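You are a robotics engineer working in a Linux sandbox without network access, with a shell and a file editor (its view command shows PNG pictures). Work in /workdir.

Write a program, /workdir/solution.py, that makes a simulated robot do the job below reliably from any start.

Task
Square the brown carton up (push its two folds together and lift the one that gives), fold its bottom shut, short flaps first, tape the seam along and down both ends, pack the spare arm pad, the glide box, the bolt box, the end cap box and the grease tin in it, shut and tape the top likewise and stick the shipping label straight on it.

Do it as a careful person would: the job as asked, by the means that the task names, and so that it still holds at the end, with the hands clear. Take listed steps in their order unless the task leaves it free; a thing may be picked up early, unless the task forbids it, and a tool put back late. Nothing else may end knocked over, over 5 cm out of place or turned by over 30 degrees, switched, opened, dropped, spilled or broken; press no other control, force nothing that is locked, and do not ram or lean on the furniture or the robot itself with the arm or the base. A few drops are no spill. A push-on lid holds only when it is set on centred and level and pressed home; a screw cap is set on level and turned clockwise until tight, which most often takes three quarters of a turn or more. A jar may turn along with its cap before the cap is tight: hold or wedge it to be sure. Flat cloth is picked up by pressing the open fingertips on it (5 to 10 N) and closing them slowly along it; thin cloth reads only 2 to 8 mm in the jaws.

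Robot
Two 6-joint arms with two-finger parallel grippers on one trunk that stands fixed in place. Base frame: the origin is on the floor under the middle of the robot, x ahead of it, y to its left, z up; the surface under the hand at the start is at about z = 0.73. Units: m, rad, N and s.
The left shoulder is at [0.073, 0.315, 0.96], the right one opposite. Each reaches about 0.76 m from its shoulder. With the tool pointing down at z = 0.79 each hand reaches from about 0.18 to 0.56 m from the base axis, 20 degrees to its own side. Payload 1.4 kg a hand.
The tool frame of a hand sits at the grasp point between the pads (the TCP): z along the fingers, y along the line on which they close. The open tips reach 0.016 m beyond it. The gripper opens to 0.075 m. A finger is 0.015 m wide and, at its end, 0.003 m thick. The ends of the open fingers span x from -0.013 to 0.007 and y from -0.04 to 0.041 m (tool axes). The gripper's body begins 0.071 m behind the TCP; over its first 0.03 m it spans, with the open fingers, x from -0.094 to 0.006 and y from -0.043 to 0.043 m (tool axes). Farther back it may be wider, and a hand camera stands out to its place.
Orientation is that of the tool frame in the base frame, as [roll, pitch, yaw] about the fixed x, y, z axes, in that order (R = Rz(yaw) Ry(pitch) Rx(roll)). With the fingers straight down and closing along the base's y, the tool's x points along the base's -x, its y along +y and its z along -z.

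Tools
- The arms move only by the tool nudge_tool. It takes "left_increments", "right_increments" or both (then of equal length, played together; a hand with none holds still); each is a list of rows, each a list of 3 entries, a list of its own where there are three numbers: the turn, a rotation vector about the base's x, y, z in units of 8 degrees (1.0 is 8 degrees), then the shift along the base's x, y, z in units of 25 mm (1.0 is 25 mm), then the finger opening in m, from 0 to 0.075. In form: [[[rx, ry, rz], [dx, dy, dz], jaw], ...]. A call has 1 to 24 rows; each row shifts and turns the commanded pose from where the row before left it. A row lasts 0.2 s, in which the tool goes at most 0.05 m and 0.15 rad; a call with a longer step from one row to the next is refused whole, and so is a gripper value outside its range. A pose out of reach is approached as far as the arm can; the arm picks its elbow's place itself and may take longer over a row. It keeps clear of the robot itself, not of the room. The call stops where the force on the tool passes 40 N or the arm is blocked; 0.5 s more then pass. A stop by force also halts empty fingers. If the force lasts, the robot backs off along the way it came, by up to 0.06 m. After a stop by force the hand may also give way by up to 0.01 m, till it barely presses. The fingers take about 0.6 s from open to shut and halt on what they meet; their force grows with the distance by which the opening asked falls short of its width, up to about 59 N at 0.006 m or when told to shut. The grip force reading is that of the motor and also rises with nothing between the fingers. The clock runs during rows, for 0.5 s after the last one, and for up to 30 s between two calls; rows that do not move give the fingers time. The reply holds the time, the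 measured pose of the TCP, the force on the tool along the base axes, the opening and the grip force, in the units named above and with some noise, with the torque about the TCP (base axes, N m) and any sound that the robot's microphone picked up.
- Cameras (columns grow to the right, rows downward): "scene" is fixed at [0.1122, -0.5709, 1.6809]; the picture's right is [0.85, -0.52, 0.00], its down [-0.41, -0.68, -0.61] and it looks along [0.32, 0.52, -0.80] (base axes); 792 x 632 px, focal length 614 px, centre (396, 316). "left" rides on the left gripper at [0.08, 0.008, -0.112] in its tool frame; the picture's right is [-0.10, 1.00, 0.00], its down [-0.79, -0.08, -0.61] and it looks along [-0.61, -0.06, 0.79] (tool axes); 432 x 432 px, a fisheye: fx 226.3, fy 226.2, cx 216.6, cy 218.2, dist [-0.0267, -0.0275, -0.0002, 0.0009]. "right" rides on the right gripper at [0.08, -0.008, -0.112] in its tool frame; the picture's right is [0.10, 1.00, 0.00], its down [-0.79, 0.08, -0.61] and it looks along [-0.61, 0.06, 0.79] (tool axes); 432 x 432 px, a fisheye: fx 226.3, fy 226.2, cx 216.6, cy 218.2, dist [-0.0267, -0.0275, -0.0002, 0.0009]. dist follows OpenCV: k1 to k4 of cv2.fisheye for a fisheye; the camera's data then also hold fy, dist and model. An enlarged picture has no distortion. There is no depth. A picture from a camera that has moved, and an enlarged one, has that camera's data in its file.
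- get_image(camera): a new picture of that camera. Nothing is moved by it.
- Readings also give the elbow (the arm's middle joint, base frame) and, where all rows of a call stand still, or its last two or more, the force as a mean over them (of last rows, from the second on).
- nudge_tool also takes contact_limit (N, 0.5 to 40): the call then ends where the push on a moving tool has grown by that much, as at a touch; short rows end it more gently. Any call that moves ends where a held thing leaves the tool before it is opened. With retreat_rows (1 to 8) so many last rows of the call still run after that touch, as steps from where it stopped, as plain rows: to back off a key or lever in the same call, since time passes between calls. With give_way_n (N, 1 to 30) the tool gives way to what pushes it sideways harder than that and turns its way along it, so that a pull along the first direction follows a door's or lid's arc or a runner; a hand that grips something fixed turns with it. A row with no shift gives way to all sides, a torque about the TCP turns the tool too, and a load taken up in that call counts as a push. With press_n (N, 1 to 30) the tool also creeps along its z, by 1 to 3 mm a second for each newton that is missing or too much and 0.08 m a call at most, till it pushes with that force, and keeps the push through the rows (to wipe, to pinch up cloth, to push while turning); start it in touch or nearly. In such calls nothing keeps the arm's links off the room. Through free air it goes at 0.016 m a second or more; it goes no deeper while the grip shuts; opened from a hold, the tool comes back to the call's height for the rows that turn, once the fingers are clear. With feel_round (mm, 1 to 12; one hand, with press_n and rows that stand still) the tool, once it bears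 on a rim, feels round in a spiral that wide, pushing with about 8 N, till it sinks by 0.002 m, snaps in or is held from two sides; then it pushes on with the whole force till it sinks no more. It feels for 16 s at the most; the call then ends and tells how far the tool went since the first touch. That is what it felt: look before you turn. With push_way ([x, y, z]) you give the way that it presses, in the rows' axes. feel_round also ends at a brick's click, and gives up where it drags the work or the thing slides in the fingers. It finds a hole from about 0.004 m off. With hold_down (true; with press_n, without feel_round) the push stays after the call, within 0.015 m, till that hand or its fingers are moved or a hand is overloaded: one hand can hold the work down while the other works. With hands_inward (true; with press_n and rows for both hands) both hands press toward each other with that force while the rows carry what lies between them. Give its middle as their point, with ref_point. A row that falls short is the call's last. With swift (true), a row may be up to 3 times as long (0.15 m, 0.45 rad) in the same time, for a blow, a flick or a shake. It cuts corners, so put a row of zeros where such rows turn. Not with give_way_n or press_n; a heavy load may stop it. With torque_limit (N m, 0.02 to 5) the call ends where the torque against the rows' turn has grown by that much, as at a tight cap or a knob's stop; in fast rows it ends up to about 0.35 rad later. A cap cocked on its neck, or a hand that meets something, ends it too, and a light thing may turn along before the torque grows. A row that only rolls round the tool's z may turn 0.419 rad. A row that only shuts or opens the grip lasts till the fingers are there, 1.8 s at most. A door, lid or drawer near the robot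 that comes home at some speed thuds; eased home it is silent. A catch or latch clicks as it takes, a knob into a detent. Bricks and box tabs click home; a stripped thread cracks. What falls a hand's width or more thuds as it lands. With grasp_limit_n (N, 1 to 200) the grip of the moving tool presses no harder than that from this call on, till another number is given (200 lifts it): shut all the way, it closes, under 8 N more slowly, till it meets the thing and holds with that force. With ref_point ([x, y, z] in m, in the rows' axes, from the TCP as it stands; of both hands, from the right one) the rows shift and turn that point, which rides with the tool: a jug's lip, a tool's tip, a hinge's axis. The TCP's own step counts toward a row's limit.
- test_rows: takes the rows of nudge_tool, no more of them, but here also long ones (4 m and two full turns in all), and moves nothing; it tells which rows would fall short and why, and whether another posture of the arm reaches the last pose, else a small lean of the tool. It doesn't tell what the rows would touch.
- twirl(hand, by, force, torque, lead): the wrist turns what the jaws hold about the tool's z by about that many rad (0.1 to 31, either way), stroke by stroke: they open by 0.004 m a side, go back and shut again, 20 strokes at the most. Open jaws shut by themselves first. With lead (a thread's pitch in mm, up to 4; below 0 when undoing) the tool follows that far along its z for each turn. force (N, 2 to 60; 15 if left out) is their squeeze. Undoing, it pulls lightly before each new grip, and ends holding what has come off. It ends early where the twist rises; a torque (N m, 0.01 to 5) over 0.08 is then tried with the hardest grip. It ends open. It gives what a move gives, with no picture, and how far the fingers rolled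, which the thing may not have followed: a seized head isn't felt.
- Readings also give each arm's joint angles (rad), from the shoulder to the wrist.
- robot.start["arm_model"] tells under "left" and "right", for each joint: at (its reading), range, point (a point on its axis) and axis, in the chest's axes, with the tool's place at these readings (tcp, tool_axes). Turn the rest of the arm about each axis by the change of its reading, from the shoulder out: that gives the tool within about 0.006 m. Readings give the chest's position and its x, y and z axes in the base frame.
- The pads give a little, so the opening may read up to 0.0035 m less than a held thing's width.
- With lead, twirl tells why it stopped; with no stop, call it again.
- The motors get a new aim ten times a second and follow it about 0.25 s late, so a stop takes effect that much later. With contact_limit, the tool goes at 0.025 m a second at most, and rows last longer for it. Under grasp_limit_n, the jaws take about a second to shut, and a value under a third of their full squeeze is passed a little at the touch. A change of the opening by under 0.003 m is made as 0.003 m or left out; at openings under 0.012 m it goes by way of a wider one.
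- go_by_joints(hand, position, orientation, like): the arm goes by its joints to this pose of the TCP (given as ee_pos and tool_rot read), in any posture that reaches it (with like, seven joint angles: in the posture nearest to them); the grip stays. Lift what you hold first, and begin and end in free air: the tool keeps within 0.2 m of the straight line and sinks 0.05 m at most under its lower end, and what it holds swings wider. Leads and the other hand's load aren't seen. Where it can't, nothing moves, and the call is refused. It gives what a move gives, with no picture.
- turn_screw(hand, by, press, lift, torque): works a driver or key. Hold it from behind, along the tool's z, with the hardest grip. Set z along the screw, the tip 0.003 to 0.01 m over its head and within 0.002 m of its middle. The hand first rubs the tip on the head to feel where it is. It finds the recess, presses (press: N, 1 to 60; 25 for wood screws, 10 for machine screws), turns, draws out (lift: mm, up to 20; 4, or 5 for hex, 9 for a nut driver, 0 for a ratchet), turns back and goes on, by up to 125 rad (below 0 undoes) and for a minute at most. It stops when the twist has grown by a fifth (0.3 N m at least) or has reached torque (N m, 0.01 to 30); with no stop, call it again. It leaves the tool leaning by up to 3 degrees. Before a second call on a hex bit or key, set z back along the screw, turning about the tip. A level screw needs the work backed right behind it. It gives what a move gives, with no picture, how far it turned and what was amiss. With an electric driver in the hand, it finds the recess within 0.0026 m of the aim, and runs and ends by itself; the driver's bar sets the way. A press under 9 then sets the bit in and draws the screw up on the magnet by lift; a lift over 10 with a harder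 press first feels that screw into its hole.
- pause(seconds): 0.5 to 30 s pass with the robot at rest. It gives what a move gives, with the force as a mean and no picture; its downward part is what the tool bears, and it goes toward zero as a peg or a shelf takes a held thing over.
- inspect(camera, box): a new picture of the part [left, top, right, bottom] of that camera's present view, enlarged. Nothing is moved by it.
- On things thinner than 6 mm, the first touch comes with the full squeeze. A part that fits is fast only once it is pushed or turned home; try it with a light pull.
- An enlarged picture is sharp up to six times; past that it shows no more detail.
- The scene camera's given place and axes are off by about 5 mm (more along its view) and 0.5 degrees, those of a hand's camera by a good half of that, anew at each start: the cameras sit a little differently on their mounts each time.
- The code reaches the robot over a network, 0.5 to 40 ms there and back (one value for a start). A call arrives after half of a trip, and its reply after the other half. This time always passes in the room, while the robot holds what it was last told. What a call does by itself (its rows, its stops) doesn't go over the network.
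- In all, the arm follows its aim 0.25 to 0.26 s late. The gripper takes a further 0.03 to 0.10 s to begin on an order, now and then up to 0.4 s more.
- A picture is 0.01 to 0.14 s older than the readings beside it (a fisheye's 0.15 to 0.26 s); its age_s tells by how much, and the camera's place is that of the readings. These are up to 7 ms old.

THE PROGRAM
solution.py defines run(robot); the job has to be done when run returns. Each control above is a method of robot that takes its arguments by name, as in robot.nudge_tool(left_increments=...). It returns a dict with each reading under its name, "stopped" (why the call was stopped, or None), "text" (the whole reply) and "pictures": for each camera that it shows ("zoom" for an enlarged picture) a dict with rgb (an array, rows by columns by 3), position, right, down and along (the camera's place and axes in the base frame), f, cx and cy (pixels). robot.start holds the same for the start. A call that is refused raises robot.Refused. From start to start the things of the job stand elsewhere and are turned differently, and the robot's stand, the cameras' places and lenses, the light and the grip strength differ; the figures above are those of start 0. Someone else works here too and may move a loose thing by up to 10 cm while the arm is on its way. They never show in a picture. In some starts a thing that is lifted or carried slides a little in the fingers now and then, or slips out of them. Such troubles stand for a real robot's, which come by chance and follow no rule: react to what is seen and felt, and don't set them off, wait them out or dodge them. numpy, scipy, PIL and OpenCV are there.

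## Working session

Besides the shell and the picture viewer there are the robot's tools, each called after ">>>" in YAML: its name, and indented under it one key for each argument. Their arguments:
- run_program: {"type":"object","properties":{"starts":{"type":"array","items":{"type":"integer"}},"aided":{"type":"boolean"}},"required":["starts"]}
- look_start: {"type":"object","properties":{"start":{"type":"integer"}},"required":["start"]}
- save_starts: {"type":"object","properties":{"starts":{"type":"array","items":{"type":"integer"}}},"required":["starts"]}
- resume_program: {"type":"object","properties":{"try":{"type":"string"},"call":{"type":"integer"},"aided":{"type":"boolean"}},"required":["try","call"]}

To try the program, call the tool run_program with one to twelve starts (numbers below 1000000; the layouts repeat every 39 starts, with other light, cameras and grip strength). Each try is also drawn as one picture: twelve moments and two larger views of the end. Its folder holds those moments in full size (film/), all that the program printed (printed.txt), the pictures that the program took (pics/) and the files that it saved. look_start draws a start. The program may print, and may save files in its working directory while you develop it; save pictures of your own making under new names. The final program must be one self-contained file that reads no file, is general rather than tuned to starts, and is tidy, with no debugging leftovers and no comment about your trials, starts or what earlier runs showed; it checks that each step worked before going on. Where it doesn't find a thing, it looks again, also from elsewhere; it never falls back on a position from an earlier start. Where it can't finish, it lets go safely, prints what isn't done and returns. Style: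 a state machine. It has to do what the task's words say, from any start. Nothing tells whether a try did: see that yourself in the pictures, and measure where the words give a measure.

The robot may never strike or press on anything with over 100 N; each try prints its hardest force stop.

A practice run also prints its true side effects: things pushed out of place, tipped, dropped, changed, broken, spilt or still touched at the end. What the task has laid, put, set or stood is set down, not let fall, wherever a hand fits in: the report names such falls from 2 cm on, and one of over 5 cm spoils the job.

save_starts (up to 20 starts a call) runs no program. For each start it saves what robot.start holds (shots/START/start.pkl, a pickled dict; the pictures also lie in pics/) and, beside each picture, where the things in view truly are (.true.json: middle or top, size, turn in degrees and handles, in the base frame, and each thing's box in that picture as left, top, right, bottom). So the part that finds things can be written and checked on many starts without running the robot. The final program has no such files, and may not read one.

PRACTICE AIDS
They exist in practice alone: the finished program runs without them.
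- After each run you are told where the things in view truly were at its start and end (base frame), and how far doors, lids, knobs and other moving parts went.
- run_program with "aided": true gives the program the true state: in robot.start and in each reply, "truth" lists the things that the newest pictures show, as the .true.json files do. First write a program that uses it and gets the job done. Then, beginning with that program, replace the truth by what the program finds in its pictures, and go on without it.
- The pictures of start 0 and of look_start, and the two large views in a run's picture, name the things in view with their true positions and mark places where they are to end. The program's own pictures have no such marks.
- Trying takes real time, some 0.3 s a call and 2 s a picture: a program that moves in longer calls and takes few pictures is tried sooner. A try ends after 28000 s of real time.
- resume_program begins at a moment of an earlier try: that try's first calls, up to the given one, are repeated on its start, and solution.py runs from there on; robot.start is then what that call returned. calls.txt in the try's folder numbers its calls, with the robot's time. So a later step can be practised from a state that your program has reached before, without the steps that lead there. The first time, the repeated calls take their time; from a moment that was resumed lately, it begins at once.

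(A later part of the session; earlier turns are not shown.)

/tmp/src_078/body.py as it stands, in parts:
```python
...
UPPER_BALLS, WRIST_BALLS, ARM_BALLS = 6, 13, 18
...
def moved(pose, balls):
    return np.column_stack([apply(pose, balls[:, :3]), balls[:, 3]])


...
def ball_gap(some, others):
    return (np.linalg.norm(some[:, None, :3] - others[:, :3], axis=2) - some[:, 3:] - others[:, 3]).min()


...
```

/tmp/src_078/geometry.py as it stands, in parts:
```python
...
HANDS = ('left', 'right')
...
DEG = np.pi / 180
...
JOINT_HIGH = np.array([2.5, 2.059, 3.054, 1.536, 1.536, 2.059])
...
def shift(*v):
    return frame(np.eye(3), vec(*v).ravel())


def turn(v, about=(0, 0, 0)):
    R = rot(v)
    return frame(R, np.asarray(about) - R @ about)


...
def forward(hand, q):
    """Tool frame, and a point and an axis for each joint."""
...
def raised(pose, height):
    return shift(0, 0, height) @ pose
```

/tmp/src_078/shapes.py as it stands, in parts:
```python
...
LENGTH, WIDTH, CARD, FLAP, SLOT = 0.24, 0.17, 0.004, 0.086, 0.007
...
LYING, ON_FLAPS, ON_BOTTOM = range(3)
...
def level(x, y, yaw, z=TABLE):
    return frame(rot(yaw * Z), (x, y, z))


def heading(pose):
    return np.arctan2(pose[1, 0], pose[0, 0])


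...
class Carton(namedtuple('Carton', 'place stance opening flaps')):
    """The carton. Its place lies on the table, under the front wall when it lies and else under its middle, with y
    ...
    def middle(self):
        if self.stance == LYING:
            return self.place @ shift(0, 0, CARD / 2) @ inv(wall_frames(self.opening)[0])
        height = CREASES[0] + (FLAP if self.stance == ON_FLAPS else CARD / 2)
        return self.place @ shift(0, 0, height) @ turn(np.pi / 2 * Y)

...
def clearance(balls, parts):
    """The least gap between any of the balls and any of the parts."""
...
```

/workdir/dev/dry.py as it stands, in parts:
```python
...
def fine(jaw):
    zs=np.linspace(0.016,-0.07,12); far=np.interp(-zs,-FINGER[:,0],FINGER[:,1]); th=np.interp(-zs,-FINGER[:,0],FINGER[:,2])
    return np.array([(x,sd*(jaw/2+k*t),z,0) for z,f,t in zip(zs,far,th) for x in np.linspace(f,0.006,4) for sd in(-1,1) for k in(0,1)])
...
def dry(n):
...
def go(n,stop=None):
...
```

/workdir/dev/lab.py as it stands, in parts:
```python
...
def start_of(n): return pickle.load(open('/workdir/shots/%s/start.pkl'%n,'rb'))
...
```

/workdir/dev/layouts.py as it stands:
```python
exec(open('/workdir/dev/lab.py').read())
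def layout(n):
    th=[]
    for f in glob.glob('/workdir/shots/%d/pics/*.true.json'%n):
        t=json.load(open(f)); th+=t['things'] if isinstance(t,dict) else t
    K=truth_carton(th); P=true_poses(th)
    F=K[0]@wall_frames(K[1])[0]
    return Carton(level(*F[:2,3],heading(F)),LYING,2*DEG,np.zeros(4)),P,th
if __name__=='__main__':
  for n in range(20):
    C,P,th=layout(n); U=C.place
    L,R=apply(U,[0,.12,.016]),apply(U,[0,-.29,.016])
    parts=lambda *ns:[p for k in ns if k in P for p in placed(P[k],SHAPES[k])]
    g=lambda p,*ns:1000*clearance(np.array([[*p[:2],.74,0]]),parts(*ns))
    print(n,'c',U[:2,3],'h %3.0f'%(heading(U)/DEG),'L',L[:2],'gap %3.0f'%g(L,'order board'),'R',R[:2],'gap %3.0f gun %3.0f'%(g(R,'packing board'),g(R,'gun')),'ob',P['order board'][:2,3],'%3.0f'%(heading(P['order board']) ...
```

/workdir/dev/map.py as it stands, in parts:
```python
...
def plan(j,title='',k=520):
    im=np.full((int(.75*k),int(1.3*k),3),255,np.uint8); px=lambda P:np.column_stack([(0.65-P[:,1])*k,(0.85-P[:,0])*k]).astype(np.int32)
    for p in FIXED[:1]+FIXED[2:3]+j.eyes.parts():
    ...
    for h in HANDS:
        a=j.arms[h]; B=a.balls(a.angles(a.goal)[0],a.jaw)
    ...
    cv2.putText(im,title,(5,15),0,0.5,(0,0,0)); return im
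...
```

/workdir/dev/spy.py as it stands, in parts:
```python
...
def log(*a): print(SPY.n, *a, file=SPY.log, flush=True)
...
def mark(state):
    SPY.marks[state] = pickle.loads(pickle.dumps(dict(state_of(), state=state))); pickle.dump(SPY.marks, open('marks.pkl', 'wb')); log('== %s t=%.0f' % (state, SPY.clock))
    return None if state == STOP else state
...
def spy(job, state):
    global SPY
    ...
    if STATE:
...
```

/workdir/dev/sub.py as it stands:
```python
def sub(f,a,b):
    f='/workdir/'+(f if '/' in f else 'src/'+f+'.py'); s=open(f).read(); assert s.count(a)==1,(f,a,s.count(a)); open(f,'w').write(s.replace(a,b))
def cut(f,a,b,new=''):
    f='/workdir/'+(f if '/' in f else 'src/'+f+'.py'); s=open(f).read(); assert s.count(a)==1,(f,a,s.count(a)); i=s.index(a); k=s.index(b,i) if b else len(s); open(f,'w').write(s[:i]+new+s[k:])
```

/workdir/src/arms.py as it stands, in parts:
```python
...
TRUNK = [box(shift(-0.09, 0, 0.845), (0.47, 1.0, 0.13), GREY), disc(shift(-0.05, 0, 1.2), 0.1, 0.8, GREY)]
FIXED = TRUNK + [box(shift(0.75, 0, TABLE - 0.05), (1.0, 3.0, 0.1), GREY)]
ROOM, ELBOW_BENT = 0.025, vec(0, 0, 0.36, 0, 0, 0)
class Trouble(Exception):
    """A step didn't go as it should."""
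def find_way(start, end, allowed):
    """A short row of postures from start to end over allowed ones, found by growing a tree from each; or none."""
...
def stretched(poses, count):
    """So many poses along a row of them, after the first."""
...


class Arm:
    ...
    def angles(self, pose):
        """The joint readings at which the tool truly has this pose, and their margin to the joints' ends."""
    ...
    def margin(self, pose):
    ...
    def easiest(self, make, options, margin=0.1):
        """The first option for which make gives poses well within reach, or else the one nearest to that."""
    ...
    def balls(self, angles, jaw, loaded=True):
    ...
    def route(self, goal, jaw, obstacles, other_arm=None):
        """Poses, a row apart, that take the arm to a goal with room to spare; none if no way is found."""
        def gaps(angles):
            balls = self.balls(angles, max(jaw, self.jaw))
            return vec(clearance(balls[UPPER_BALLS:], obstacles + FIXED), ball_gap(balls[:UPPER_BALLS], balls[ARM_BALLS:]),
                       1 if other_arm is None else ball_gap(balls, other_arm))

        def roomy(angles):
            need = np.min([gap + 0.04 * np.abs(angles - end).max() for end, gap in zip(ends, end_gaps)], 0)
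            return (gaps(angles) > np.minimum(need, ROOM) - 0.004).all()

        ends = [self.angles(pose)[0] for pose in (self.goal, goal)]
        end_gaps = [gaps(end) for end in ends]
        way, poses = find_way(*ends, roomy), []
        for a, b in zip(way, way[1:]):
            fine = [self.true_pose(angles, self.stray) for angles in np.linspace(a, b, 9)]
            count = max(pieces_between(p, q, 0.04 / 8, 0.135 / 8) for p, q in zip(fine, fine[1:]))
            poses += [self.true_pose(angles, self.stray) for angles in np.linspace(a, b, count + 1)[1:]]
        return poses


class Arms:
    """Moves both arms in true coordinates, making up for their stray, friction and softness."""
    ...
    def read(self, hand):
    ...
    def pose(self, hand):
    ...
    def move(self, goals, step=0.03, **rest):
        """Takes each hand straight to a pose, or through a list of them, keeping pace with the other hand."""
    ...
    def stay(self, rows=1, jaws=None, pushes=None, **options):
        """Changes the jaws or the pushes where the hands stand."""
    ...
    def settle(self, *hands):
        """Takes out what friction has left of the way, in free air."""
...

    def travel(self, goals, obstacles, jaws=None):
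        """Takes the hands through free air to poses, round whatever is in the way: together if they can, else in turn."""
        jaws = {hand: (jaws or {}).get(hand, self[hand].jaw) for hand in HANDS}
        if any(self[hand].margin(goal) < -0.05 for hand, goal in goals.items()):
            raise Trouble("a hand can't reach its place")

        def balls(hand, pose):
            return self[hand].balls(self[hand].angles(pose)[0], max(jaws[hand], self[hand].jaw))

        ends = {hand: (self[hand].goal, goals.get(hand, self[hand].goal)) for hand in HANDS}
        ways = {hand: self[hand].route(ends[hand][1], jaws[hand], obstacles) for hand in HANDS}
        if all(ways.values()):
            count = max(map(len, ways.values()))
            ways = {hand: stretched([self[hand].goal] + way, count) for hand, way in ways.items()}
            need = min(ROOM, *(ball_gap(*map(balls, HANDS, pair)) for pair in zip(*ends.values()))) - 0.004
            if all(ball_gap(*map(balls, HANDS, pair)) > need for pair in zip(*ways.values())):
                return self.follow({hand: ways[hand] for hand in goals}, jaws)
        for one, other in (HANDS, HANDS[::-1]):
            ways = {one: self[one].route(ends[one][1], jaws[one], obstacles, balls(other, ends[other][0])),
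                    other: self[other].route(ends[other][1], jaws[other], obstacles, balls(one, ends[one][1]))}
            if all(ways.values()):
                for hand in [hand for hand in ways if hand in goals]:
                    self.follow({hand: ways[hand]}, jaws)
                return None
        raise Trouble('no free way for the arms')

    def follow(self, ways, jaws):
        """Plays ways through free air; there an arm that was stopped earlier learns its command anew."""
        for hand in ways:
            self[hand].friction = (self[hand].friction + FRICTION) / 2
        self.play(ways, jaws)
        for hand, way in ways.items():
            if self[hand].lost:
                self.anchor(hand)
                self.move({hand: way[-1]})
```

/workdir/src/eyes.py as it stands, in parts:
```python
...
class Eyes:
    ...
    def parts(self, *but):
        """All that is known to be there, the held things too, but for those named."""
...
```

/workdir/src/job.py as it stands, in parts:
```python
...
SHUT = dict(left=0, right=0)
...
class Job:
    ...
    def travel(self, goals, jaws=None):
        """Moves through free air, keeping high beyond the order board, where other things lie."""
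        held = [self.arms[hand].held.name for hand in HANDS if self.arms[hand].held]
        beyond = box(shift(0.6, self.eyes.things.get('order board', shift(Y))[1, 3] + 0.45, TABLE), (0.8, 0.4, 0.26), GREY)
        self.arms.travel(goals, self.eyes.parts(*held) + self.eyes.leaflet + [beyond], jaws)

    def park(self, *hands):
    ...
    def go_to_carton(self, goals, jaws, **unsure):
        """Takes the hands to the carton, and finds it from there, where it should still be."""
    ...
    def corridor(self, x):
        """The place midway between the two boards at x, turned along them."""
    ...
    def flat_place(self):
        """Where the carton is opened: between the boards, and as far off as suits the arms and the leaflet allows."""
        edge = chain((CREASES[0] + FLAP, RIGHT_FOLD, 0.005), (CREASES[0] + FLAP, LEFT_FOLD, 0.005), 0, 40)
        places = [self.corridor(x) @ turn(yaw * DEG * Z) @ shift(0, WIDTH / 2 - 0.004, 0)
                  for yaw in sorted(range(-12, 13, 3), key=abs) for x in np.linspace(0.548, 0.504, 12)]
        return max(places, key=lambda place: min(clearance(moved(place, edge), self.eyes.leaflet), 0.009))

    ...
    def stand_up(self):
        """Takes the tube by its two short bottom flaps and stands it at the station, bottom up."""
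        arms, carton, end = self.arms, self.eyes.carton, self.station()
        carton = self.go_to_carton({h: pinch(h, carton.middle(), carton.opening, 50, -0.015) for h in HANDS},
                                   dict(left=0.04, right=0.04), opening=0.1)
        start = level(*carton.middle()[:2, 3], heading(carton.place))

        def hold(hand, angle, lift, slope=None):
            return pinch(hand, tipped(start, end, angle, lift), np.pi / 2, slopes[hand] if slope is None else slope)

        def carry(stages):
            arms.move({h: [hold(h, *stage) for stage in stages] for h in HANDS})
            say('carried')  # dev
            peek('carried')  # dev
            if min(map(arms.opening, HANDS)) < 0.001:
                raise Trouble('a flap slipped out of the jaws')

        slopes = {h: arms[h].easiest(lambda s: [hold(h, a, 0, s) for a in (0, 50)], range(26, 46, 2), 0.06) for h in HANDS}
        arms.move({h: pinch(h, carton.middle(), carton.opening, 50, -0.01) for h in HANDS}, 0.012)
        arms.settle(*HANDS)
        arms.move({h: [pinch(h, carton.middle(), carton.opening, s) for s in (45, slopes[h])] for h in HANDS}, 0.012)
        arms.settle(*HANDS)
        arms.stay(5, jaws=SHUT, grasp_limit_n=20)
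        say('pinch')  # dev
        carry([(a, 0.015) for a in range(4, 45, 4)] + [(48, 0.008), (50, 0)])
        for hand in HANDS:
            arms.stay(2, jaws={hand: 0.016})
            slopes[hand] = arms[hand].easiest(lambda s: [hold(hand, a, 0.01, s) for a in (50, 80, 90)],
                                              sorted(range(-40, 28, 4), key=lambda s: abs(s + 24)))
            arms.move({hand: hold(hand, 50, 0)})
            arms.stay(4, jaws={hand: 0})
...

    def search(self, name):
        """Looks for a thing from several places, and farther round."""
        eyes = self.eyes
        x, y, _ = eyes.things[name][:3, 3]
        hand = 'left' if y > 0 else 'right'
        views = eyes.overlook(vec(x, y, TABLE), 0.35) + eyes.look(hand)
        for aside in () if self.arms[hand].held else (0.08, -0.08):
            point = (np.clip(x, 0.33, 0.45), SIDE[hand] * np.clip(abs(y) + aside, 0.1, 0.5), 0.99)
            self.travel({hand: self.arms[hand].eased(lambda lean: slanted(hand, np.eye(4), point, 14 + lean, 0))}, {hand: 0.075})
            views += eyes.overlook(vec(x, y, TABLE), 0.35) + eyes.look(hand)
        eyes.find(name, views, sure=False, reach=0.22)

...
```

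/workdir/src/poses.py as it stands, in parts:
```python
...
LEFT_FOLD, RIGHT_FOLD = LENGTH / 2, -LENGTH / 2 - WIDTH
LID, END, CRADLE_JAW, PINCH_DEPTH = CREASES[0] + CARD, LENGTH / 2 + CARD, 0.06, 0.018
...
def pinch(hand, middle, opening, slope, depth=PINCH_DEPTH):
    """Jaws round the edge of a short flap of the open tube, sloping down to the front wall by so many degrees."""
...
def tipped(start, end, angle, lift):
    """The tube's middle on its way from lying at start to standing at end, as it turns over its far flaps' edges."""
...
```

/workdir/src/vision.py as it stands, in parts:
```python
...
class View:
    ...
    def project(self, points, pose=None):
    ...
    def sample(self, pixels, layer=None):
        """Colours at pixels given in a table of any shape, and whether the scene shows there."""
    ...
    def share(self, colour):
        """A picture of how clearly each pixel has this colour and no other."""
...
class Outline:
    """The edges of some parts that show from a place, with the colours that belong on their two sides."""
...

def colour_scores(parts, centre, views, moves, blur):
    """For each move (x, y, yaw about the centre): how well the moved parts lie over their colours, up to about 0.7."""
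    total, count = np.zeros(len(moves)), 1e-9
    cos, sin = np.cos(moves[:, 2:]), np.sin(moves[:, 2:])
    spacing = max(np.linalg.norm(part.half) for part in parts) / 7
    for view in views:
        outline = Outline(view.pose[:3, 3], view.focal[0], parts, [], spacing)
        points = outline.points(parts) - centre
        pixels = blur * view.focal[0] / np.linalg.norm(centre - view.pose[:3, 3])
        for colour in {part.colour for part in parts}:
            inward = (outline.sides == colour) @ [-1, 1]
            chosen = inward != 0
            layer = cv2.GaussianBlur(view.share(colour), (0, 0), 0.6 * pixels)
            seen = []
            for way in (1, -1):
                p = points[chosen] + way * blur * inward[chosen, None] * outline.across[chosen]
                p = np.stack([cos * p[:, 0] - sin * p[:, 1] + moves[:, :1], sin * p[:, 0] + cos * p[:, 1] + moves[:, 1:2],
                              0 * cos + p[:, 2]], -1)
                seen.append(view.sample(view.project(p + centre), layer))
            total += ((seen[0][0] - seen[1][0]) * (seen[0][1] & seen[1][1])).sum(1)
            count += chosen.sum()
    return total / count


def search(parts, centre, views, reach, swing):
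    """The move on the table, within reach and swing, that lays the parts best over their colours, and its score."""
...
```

```bash
cd /workdir; cat > /tmp/e.py <<'E'
exec(open('/workdir/dev/sub.py').read())
cut('vision','''def colour_scores(''','''def search(''','''def colour_scores(parts, centre, views, moves, blur):
    """For each move (x, y, yaw about the centre): how well the moved parts lie over their colours, up to about 0.7."""
    def after(some, points):
        flat = np.exp(1j * some[:, 2:]) * (points[:, 0] + 1j * points[:, 1]) + some[:, :1] + 1j * some[:, 1:2]
        return centre + np.stack([flat.real, flat.imag, 0 * flat.real + points[:, 2]], -1)

    total, count = np.zeros(len(moves)), 1e-9
    spacing = max(np.linalg.norm(part.half) for part in parts) / 7
    for view in views:
        outline = Outline(view.pose[:3, 3], view.focal[0], parts, [], spacing)
        pixels = blur * view.focal[0] / np.linalg.norm(centre - view.pose[:3, 3])
        for colour in {part.colour for part in parts}:
            inward = (outline.sides == colour) @ [-1, 1]
            points = (outline.points(parts) - centre)[inward != 0]
            step = (blur * inward[:, None] * outline.across)[inward != 0]
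            layer = cv2.GaussianBlur(view.share(colour), (0, 0), 0.6 * pixels)
            for some in np.array_split(np.arange(len(moves)), len(moves) // 200 + 1):
                (inner, shows), (outer, also) = (view.sample(view.project(after(moves[some], p)), layer)
                                                 for p in (points + step, points - step))
                total[some] += ((inner - outer) * (shows & also)).sum(1)
            count += len(points)
    return total / count


''')
sub('job','''        places = [self.corridor(x) @ turn(yaw * DEG * Z) @ shift(0, WIDTH / 2 - 0.004, 0)
                  for yaw in sorted(range(-12, 13, 3), key=abs) for x in np.linspace(0.548, 0.504, 12)]
''','''        ways = [(x, 0) for x in np.linspace(0.548, 0.504, 12)] + [(0.504, a) for a in range(-18, 0, 3)[::-1]] + [(0.496, 0), (0.49, 0)]
        places = [self.corridor(x) @ turn(a * DEG * Z, RIGHT_FOLD * Y / 10) @ shift(0, WIDTH / 2 - 0.004, 0) for x, a in ways]
''')
cut('job','''        carton = self.go_to_carton({h: pinch(h, carton.middle(), carton.opening, 50''','''        def carry(stages):''','''        slopes = dict(left=26, right=26)
        carton = self.go_to_carton({h: raised(pinch(h, carton.middle(), carton.opening, slopes[h], -0.018), 0.04) for h in HANDS},
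                                   dict(left=0.04, right=0.04), opening=0.1)
        for depth in (-0.008, PINCH_DEPTH):
            arms.move({h: pinch(h, carton.middle(), carton.opening, slopes[h], depth) for h in HANDS}, 0.012)
            arms.settle(*HANDS)
        start = level(*carton.middle()[:2, 3], heading(carton.place))

        def hold(hand, angle, lift, slope=None):
            return pinch(hand, tipped(start, end, angle, lift), np.pi / 2, slopes[hand] if slope is None else slope)

''')
cut('job','''        slopes = {h: arms[h].easiest(lambda s: [hold(h, a, 0, s)''','''        arms.stay(5, jaws=SHUT, grasp_limit_n=20)''','')
p='/workdir/dev/spy.py'; s=open(p).read()
s=s.replace("log('== %s t=%.0f' % (state, SPY.clock))","log('== %s t=%.0f' % (state, SPY.clock), *(['rss', __import__('resource').getrusage(0).ru_maxrss // 1024] if state in ('turn_gun', None) else []))")
open(p,'w').write(s)
E
python3 /tmp/e.py; cat > dev/t40.py <<'E'
exec(open('/workdir/dev/layouts.py').read().split("if __name__")[0])
exec(open('/workdir/dev/dry.py').read().split('def fine')[1].split('LEAFLETS=')[0].join(['def fine','']))
A=Arms(type('R',(),dict(start=start_of(0)))())
for x,y,yaw in ((.49,-.05,0),(.504,-.05,0),(.504,-.05,-12),(.548,.04,0)):
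  C=Carton(level(x,y,yaw*DEG),LYING,85*DEG,np.zeros(4)); print(x,y,yaw)
  for sl in (20,23,26):
    out=[]
    for d,up in ((-.018,.04),(-.018,.08),(-.008,0),(PINCH_DEPTH,0)):
        r=[]
        for h in HANDS:
            T=raised(pinch(h,C.middle(),C.opening,sl,d),up); q,m=A[h].angles(T); B=A[h].balls(q,0.04)
            r.append((m,clearance(B[UPPER_BALLS:],TRUNK),clearance(B[UPPER_BALLS:],FIXED[2:]),clearance(moved(T,fine(.04)),C.parts()),clearance(B,C.parts())))
        out.append('m %.2f tr %.0f tb %.0f box %.0f/%.0f'%(np.min(r,0)[0],*np.min(r,0)[1:]*1000))
    print('  ',sl,' | '.join(out))
E
python3 dev/t40.py
```

```text
0.49 -0.05 0
   20 m 0.00 tr 9 tb 95 box 21/20 | m 0.09 tr 9 tb 128 box 11/11 | m 0.01 tr -5 tb 59 box 19/15 | m 0.09 tr 0 tb 41 box 13/9
   23 m 0.04 tr 7 tb 102 box 21/20 | m 0.14 tr 7 tb 136 box 11/11 | m 0.03 tr 6 tb 66 box 19/15 | m 0.11 tr 13 tb 49 box 8/8
   26 m 0.09 tr 6 tb 110 box 21/19 | m 0.19 tr 6 tb 144 box 10/10 | m 0.06 tr 16 tb 73 box 19/15 | m 0.14 tr 26 tb 57 box 3/4
0.504 -0.05 0
   20 m 0.04 tr 23 tb 86 box 21/20 | m 0.12 tr 23 tb 121 box 11/11 | m 0.05 tr -2 tb 49 box 19/15 | m 0.13 tr 6 tb 34 box 13/9
   23 m 0.08 tr 21 tb 94 box 21/20 | m 0.17 tr 21 tb 130 box 11/11 | m 0.07 tr 10 tb 56 box 19/15 | m 0.15 tr 19 tb 42 box 8/8
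   26 m 0.12 tr 20 tb 102 box 21/19 | m 0.21 tr 20 tb 138 box 10/10 | m 0.10 tr 23 tb 64 box 19/15 | m 0.18 tr 32 tb 51 box 3/4
0.504 -0.05 -12
   20 m 0.25 tr 4 tb 73 box 21/20 | m 0.33 tr 4 tb 112 box 11/11 | m 0.22 tr 1 tb 32 box 19/15 | m 0.25 tr 15 tb 28 box 13/9
   23 m 0.28 tr 2 tb 82 box 21/20 | m 0.36 tr 2 tb 120 box 11/11 | m 0.24 tr 9 tb 41 box 19/15 | m 0.27 tr 26 tb 37 box 8/8
   26 m 0.31 tr 0 tb 90 box 21/19 | m 0.40 tr 0 tb 129 box 10/10 | m 0.26 tr 10 tb 49 box 19/15 | m 0.29 tr 35 tb 46 box 3/4
0.548 0.04 0
   20 m 0.28 tr 51 tb 69 box 21/20 | m 0.34 tr 67 tb 109 box 11/11 | m 0.30 tr 25 tb 28 box 19/15 | m 0.38 tr 43 tb 28 box 13/9
   23 m 0.32 tr 65 tb 78 box 21/20 | m 0.38 tr 65 tb 118 box 11/11 | m 0.32 tr 38 tb 37 box 19/15 | m 0.41 tr 55 tb 37 box 8/8
   26 m 0.36 tr 64 tb 87 box 21/19 | m 0.43 tr 64 tb 127 box 10/10 | m 0.36 tr 51 tb 46 box 19/15 | m 0.44 tr 68 tb 45 box 3/4
```

```bash
cd /workdir; cat > /tmp/e.py <<'E'
exec(open('/workdir/dev/sub.py').read())
cut('job','''        ways = [(x, 0) for x in np.linspace(0.548''','''        return max(places, key=lambda place: min(clearance(moved(place, edge)''','''        ways = [(x, 0) for x in np.linspace(0.548, 0.504, 12)] + [(0.504 + 0.002 * a, -a) for a in range(3, 19, 3)] + [(0.495, 0)]
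        places = [self.corridor(x) @ turn(a * DEG * Z) @ shift(0, WIDTH / 2 - 0.004, 0) for x, a in ways]
''')
sub('job',"self.eyes.leaflet), 0.009))","self.eyes.leaflet), 0.007))")
E
python3 /tmp/e.py; V=1 dev/dd 0 7 18 12 | grep -E 'tube|stand_up|TROUBLE|square|squeeze|centre'
```

```text
0 tube [0.513 0.085]
0 stand_up TROUBLE no free way for the arms [431, 68, 56]
7 tube [ 0.497 -0.006]
7 stand_up reach l -0.035@442 +3; trunk l 0.015@431; reach r -0.015@434 +2; trunk r 0.008@431
18 tube [ 0.516 -0.011]
18 stand_up TROUBLE no free way for the arms [431, 68, 56]
12 tube [ 0.541 -0.016]
12 squeeze around l -0.001@358 spare a; around r -0.003@345 packing
12 square_up around l -0.001@329 spare a
12 stand_up reach l -0.035@442 +3; trunk r 0.025@434
```

```bash
cd /workdir; cat > dev/t42.py <<'E'
__name__='x'
exec(open('/workdir/dev/dry.py').read())
import time
for n in (0,18):
    j=go(n,'stand_up'); A=j.arms; C=j.eyes.carton; print(C.place[:2,3],C.opening/DEG)
    obs=j.eyes.parts()+j.eyes.leaflet
    for h in HANDS:
        G=raised(pinch(h,C.middle(),C.opening,26,-.018),.04); q0=A[h].angles(A[h].goal)[0]; q=A[h].angles(G)[0]; B=A[h].balls(q,.06)
        t=time.time(); r=A[h].route(G,.04,obs); print(h,len(r),'%.1fs'%(time.time()-t),q0,q,[round(1000*clearance(B[UPPER_BALLS:],p)) for p in(C.parts(),TRUNK[:1],TRUNK[1:],obs)],A[h].jaw)
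        print('   ',[round(1000*clearance(b[None],TRUNK)) for b in B[UPPER_BALLS:ARM_BALLS]])
E
python3 dev/t42.py | grep -v '@'; grep -n 'JOINT_LOW' src/geometry.py | head -3
```

```text
[0.512 0.005] 75.0
left 14 0.4s [ 0.471  0.089  1.638  1.243 -0.201  0.441] [-0.95   0.156  2.556 -0.381  0.91  -0.355] [21, 30, 169, 21] 0.0
    [195, 185, 177, 167, 134, 103, 75, 80, 65, 56, 94, 117]
right 0 2.5s [ 0.502  0.871  0.631  1.259 -0.047  0.528] [ 0.724 -0.035  2.876 -0.75  -0.551  0.581] [21, 25, 202, 21] 0.06
    [221, 214, 197, 161, 125, 89, 55, 60, 51, 52, 94, 119]
[ 0.514 -0.05 ] 75.0
left 14 0.4s [ 0.471  0.089  1.638  1.243 -0.201  0.441] [-1.021  0.279  2.379 -0.293  0.936 -0.397] [21, 36, 156, 21] 0.0
    [177, 167, 160, 157, 134, 106, 80, 85, 69, 59, 96, 117]
right 0 2.4s [ 0.396  0.856  0.644  1.343 -0.012  0.46 ] [ 0.545 -0.157  2.992 -0.781 -0.424  0.502] [21, 23, 219, 21] 0.06
    [229, 224, 194, 158, 122, 86, 51, 56, 46, 49, 93, 119]
16:JOINT_LOW = np.array([-2.5, -1.536, 0.035, -1.536, -1.536, -2.059])
101:    return q, min((q - JOINT_LOW).min(), (JOINT_HIGH - q).min(), 2.5 * (0.985 - c))
```

```bash
cd /workdir; cat > /tmp/e.py <<'E'
exec(open('/workdir/dev/sub.py').read())
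cut('arms','''    def travel(self, goals, obstacles, jaws=None):''','''    def follow(self''','''    def plan(self, goals, obstacles, jaws):
        """Ways through free air to poses, round whatever is in the way: one set if the hands can go together, else
        one for each in turn. None if no way is found."""
        def balls(hand, pose):
            return self[hand].balls(self[hand].angles(pose)[0], max(jaws[hand], self[hand].jaw))

        ends = {hand: (self[hand].goal, goals.get(hand, self[hand].goal)) for hand in HANDS}
        ways = {hand: self[hand].route(ends[hand][1], jaws[hand], obstacles) for hand in HANDS}
        if not all(ways.values()):
            return None
        count = max(map(len, ways.values()))
        ways = {hand: stretched([self[hand].goal] + way, count) for hand, way in ways.items()}
        need = min(ROOM, *(ball_gap(*map(balls, HANDS, pair)) for pair in zip(*ends.values()))) - 0.004
        if all(ball_gap(*map(balls, HANDS, pair)) > need for pair in zip(*ways.values())):
            return [{hand: ways[hand] for hand in goals}]
        for one, other in (HANDS, HANDS[::-1]):
            ways = {one: self[one].route(ends[one][1], jaws[one], obstacles, balls(other, ends[other][0])),
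                    other: self[other].route(ends[other][1], jaws[other], obstacles, balls(one, ends[one][1]))}
            if all(ways.values()):
                return [{hand: way} for hand, way in ways.items() if hand in goals]
        return None

    def travel(self, goals, obstacles, jaws=None):
        """Takes the hands through free air to poses, and tells whether a way was found."""
        if any(self[hand].margin(goal) < -0.05 for hand, goal in goals.items()):
            raise Trouble("a hand can't reach its place")
        jaws = {hand: (jaws or {}).get(hand, self[hand].jaw) for hand in HANDS}
        legs = self.plan(goals, obstacles, jaws)
        for ways in legs or ():
            self.follow(ways, jaws)
        return bool(legs)

''')
sub('job','''        self.arms.travel(goals, self.eyes.parts(*held) + self.eyes.leaflet + [beyond], jaws)
''','''        obstacles = self.eyes.parts(*held) + self.eyes.leaflet + [beyond]
        if not self.arms.travel(goals, obstacles, jaws):
            self.arms.travel({hand: park(hand) for hand in HANDS}, obstacles)
            if not self.arms.travel(goals, obstacles, jaws):
                raise Trouble('no free way for the arms')
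''')
E
python3 /tmp/e.py; V=1 dev/dd 0 7 18 12 | grep -E 'tube|stand_up|TROUBLE|square|squeeze|centre'; python3 dev/build.py
```

```text
0 tube [0.513 0.085]
0 stand_up reach l 0.024@446 +3; trunk l 0.027@435; trunk r 0.019@438
7 tube [ 0.497 -0.006]
7 stand_up reach l -0.035@446 +3; trunk l 0.015@435; reach r -0.015@438 +2; trunk r 0.008@435
18 tube [ 0.516 -0.011]
18 stand_up TROUBLE no free way for the arms [435, 72, 60]
12 tube [ 0.541 -0.016]
12 squeeze around l -0.001@362 spare a; around r -0.003@349 packing
12 square_up around l -0.001@333 spare a
12 stand_up reach l -0.035@446 +3; trunk r 0.025@438
```

```bash
cd /workdir; cat > dev/t42.py <<'E'
__name__='x'
exec(open('/workdir/dev/dry.py').read())
np.set_printoptions(precision=2,suppress=True,linewidth=200)
j=go(18,'stand_up'); A=j.arms; C=j.eyes.carton; h='right'; print(JOINT_HIGH)
obs=j.eyes.parts()+j.eyes.leaflet
G=raised(pinch(h,C.middle(),C.opening,26,-.018),.04); q0=A[h].angles(park(h))[0]; q=A[h].angles(G)[0]; print(q0,q)
for t in np.linspace(0,1,11):
    a=q0+(q-q0)*t; B=A[h].balls(a,.06); print('%.1f'%t,forward(h,a)[0][:3,3],[round(1000*clearance(B[UPPER_BALLS:],p)) for p in(C.parts(),TRUNK[:1],TRUNK[1:],obs)],round(1000*ball_gap(B[:UPPER_BALLS],B[ARM_BALLS:])))
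for name,T in (('back',shift(-.02*X)@G),('up',raised(G,.06)),('side',shift(-.08*Y)@G),('side up',shift(-.08*Y+.08*Z)@G),('in',shift(.08*Y+.05*Z)@G)):
    a,m=A[h].angles(T); B=A[h].balls(a,.06); print(name,a,'%.2f'%m,[round(1000*clearance(B[UPPER_BALLS:],p)) for p in(C.parts(),TRUNK[:1],TRUNK[1:],obs)])
E
python3 dev/t42.py | grep -v '@'
```

```text
[2.5  2.06 3.05 1.54 1.54 2.06]
[-0.47  0.09  1.64  1.24  0.2  -0.44] [ 0.54 -0.16  2.99 -0.78 -0.42  0.5 ]
0.0 [ 0.33 -0.42  1.  ] [200, 178, 258, 183] 98
0.1 [ 0.35 -0.41  0.97] [170, 155, 250, 159] 103
0.2 [ 0.37 -0.38  0.95] [140, 135, 243, 138] 108
0.3 [ 0.39 -0.36  0.93] [110, 117, 237, 110] 107
0.4 [ 0.4  -0.33  0.91] [80, 102, 232, 80] 105
0.5 [ 0.4  -0.3   0.89] [50, 90, 228, 50] 104
0.6 [ 0.4  -0.28  0.88] [20, 82, 226, 20] 109
0.7 [ 0.39 -0.25  0.87] [-4, 73, 224, -4] 116
0.8 [ 0.38 -0.22  0.86] [-10, 59, 225, -10] 123
0.9 [ 0.36 -0.2   0.86] [2, 43, 223, 2] 98
1.0 [ 0.34 -0.19  0.86] [21, 23, 219, 21] 71
back [ 0.61 -0.26  3.05 -0.72 -0.48  0.54] 0.01 [39, 3, 207, 39]
up [ 0.54 -0.51  2.84 -0.27 -0.42  0.5 ] 0.21 [18, 23, 219, 18]
side [ 0.07 -0.29  3.09 -0.79  0.    0.29] -0.04 [28, 23, 214, 28]
side up [ 0.07 -0.74  2.84 -0.09  0.    0.29] 0.21 [50, 24, 212, 50]
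in [ 0.85 -0.2   2.68 -0.33 -0.69  0.68] 0.37 [15, 23, 185, 15]
```

```bash
cd /workdir; cat > /tmp/e.py <<'E'
exec(open('/workdir/dev/sub.py').read())
sub('arms','''        def roomy(angles):
''','''        def roomy(angles, room=ROOM):
''')
sub('arms',"np.minimum(need, ROOM) - 0.004).all()","np.minimum(need, room) - 0.004).all()")
sub('arms',"way, poses = find_way(*ends, roomy), []","way, poses = find_way(*ends, roomy) or find_way(*ends, lambda angles: roomy(angles, 0.6 * ROOM)), []")
E
python3 /tmp/e.py; V=1 dev/dd 0 18 | grep -E 'tube|stand_up|TROUBLE|square|squeeze|centre'; python3 dev/build.py
```

```text
0 tube [0.513 0.085]
0 stand_up reach l 0.024@446 +3; trunk l 0.027@435; trunk r 0.019@438
18 tube [ 0.516 -0.011]
18 stand_up reach l -0.035@446 +3; trunk l 0.029@435; trunk r 0.012@435
```

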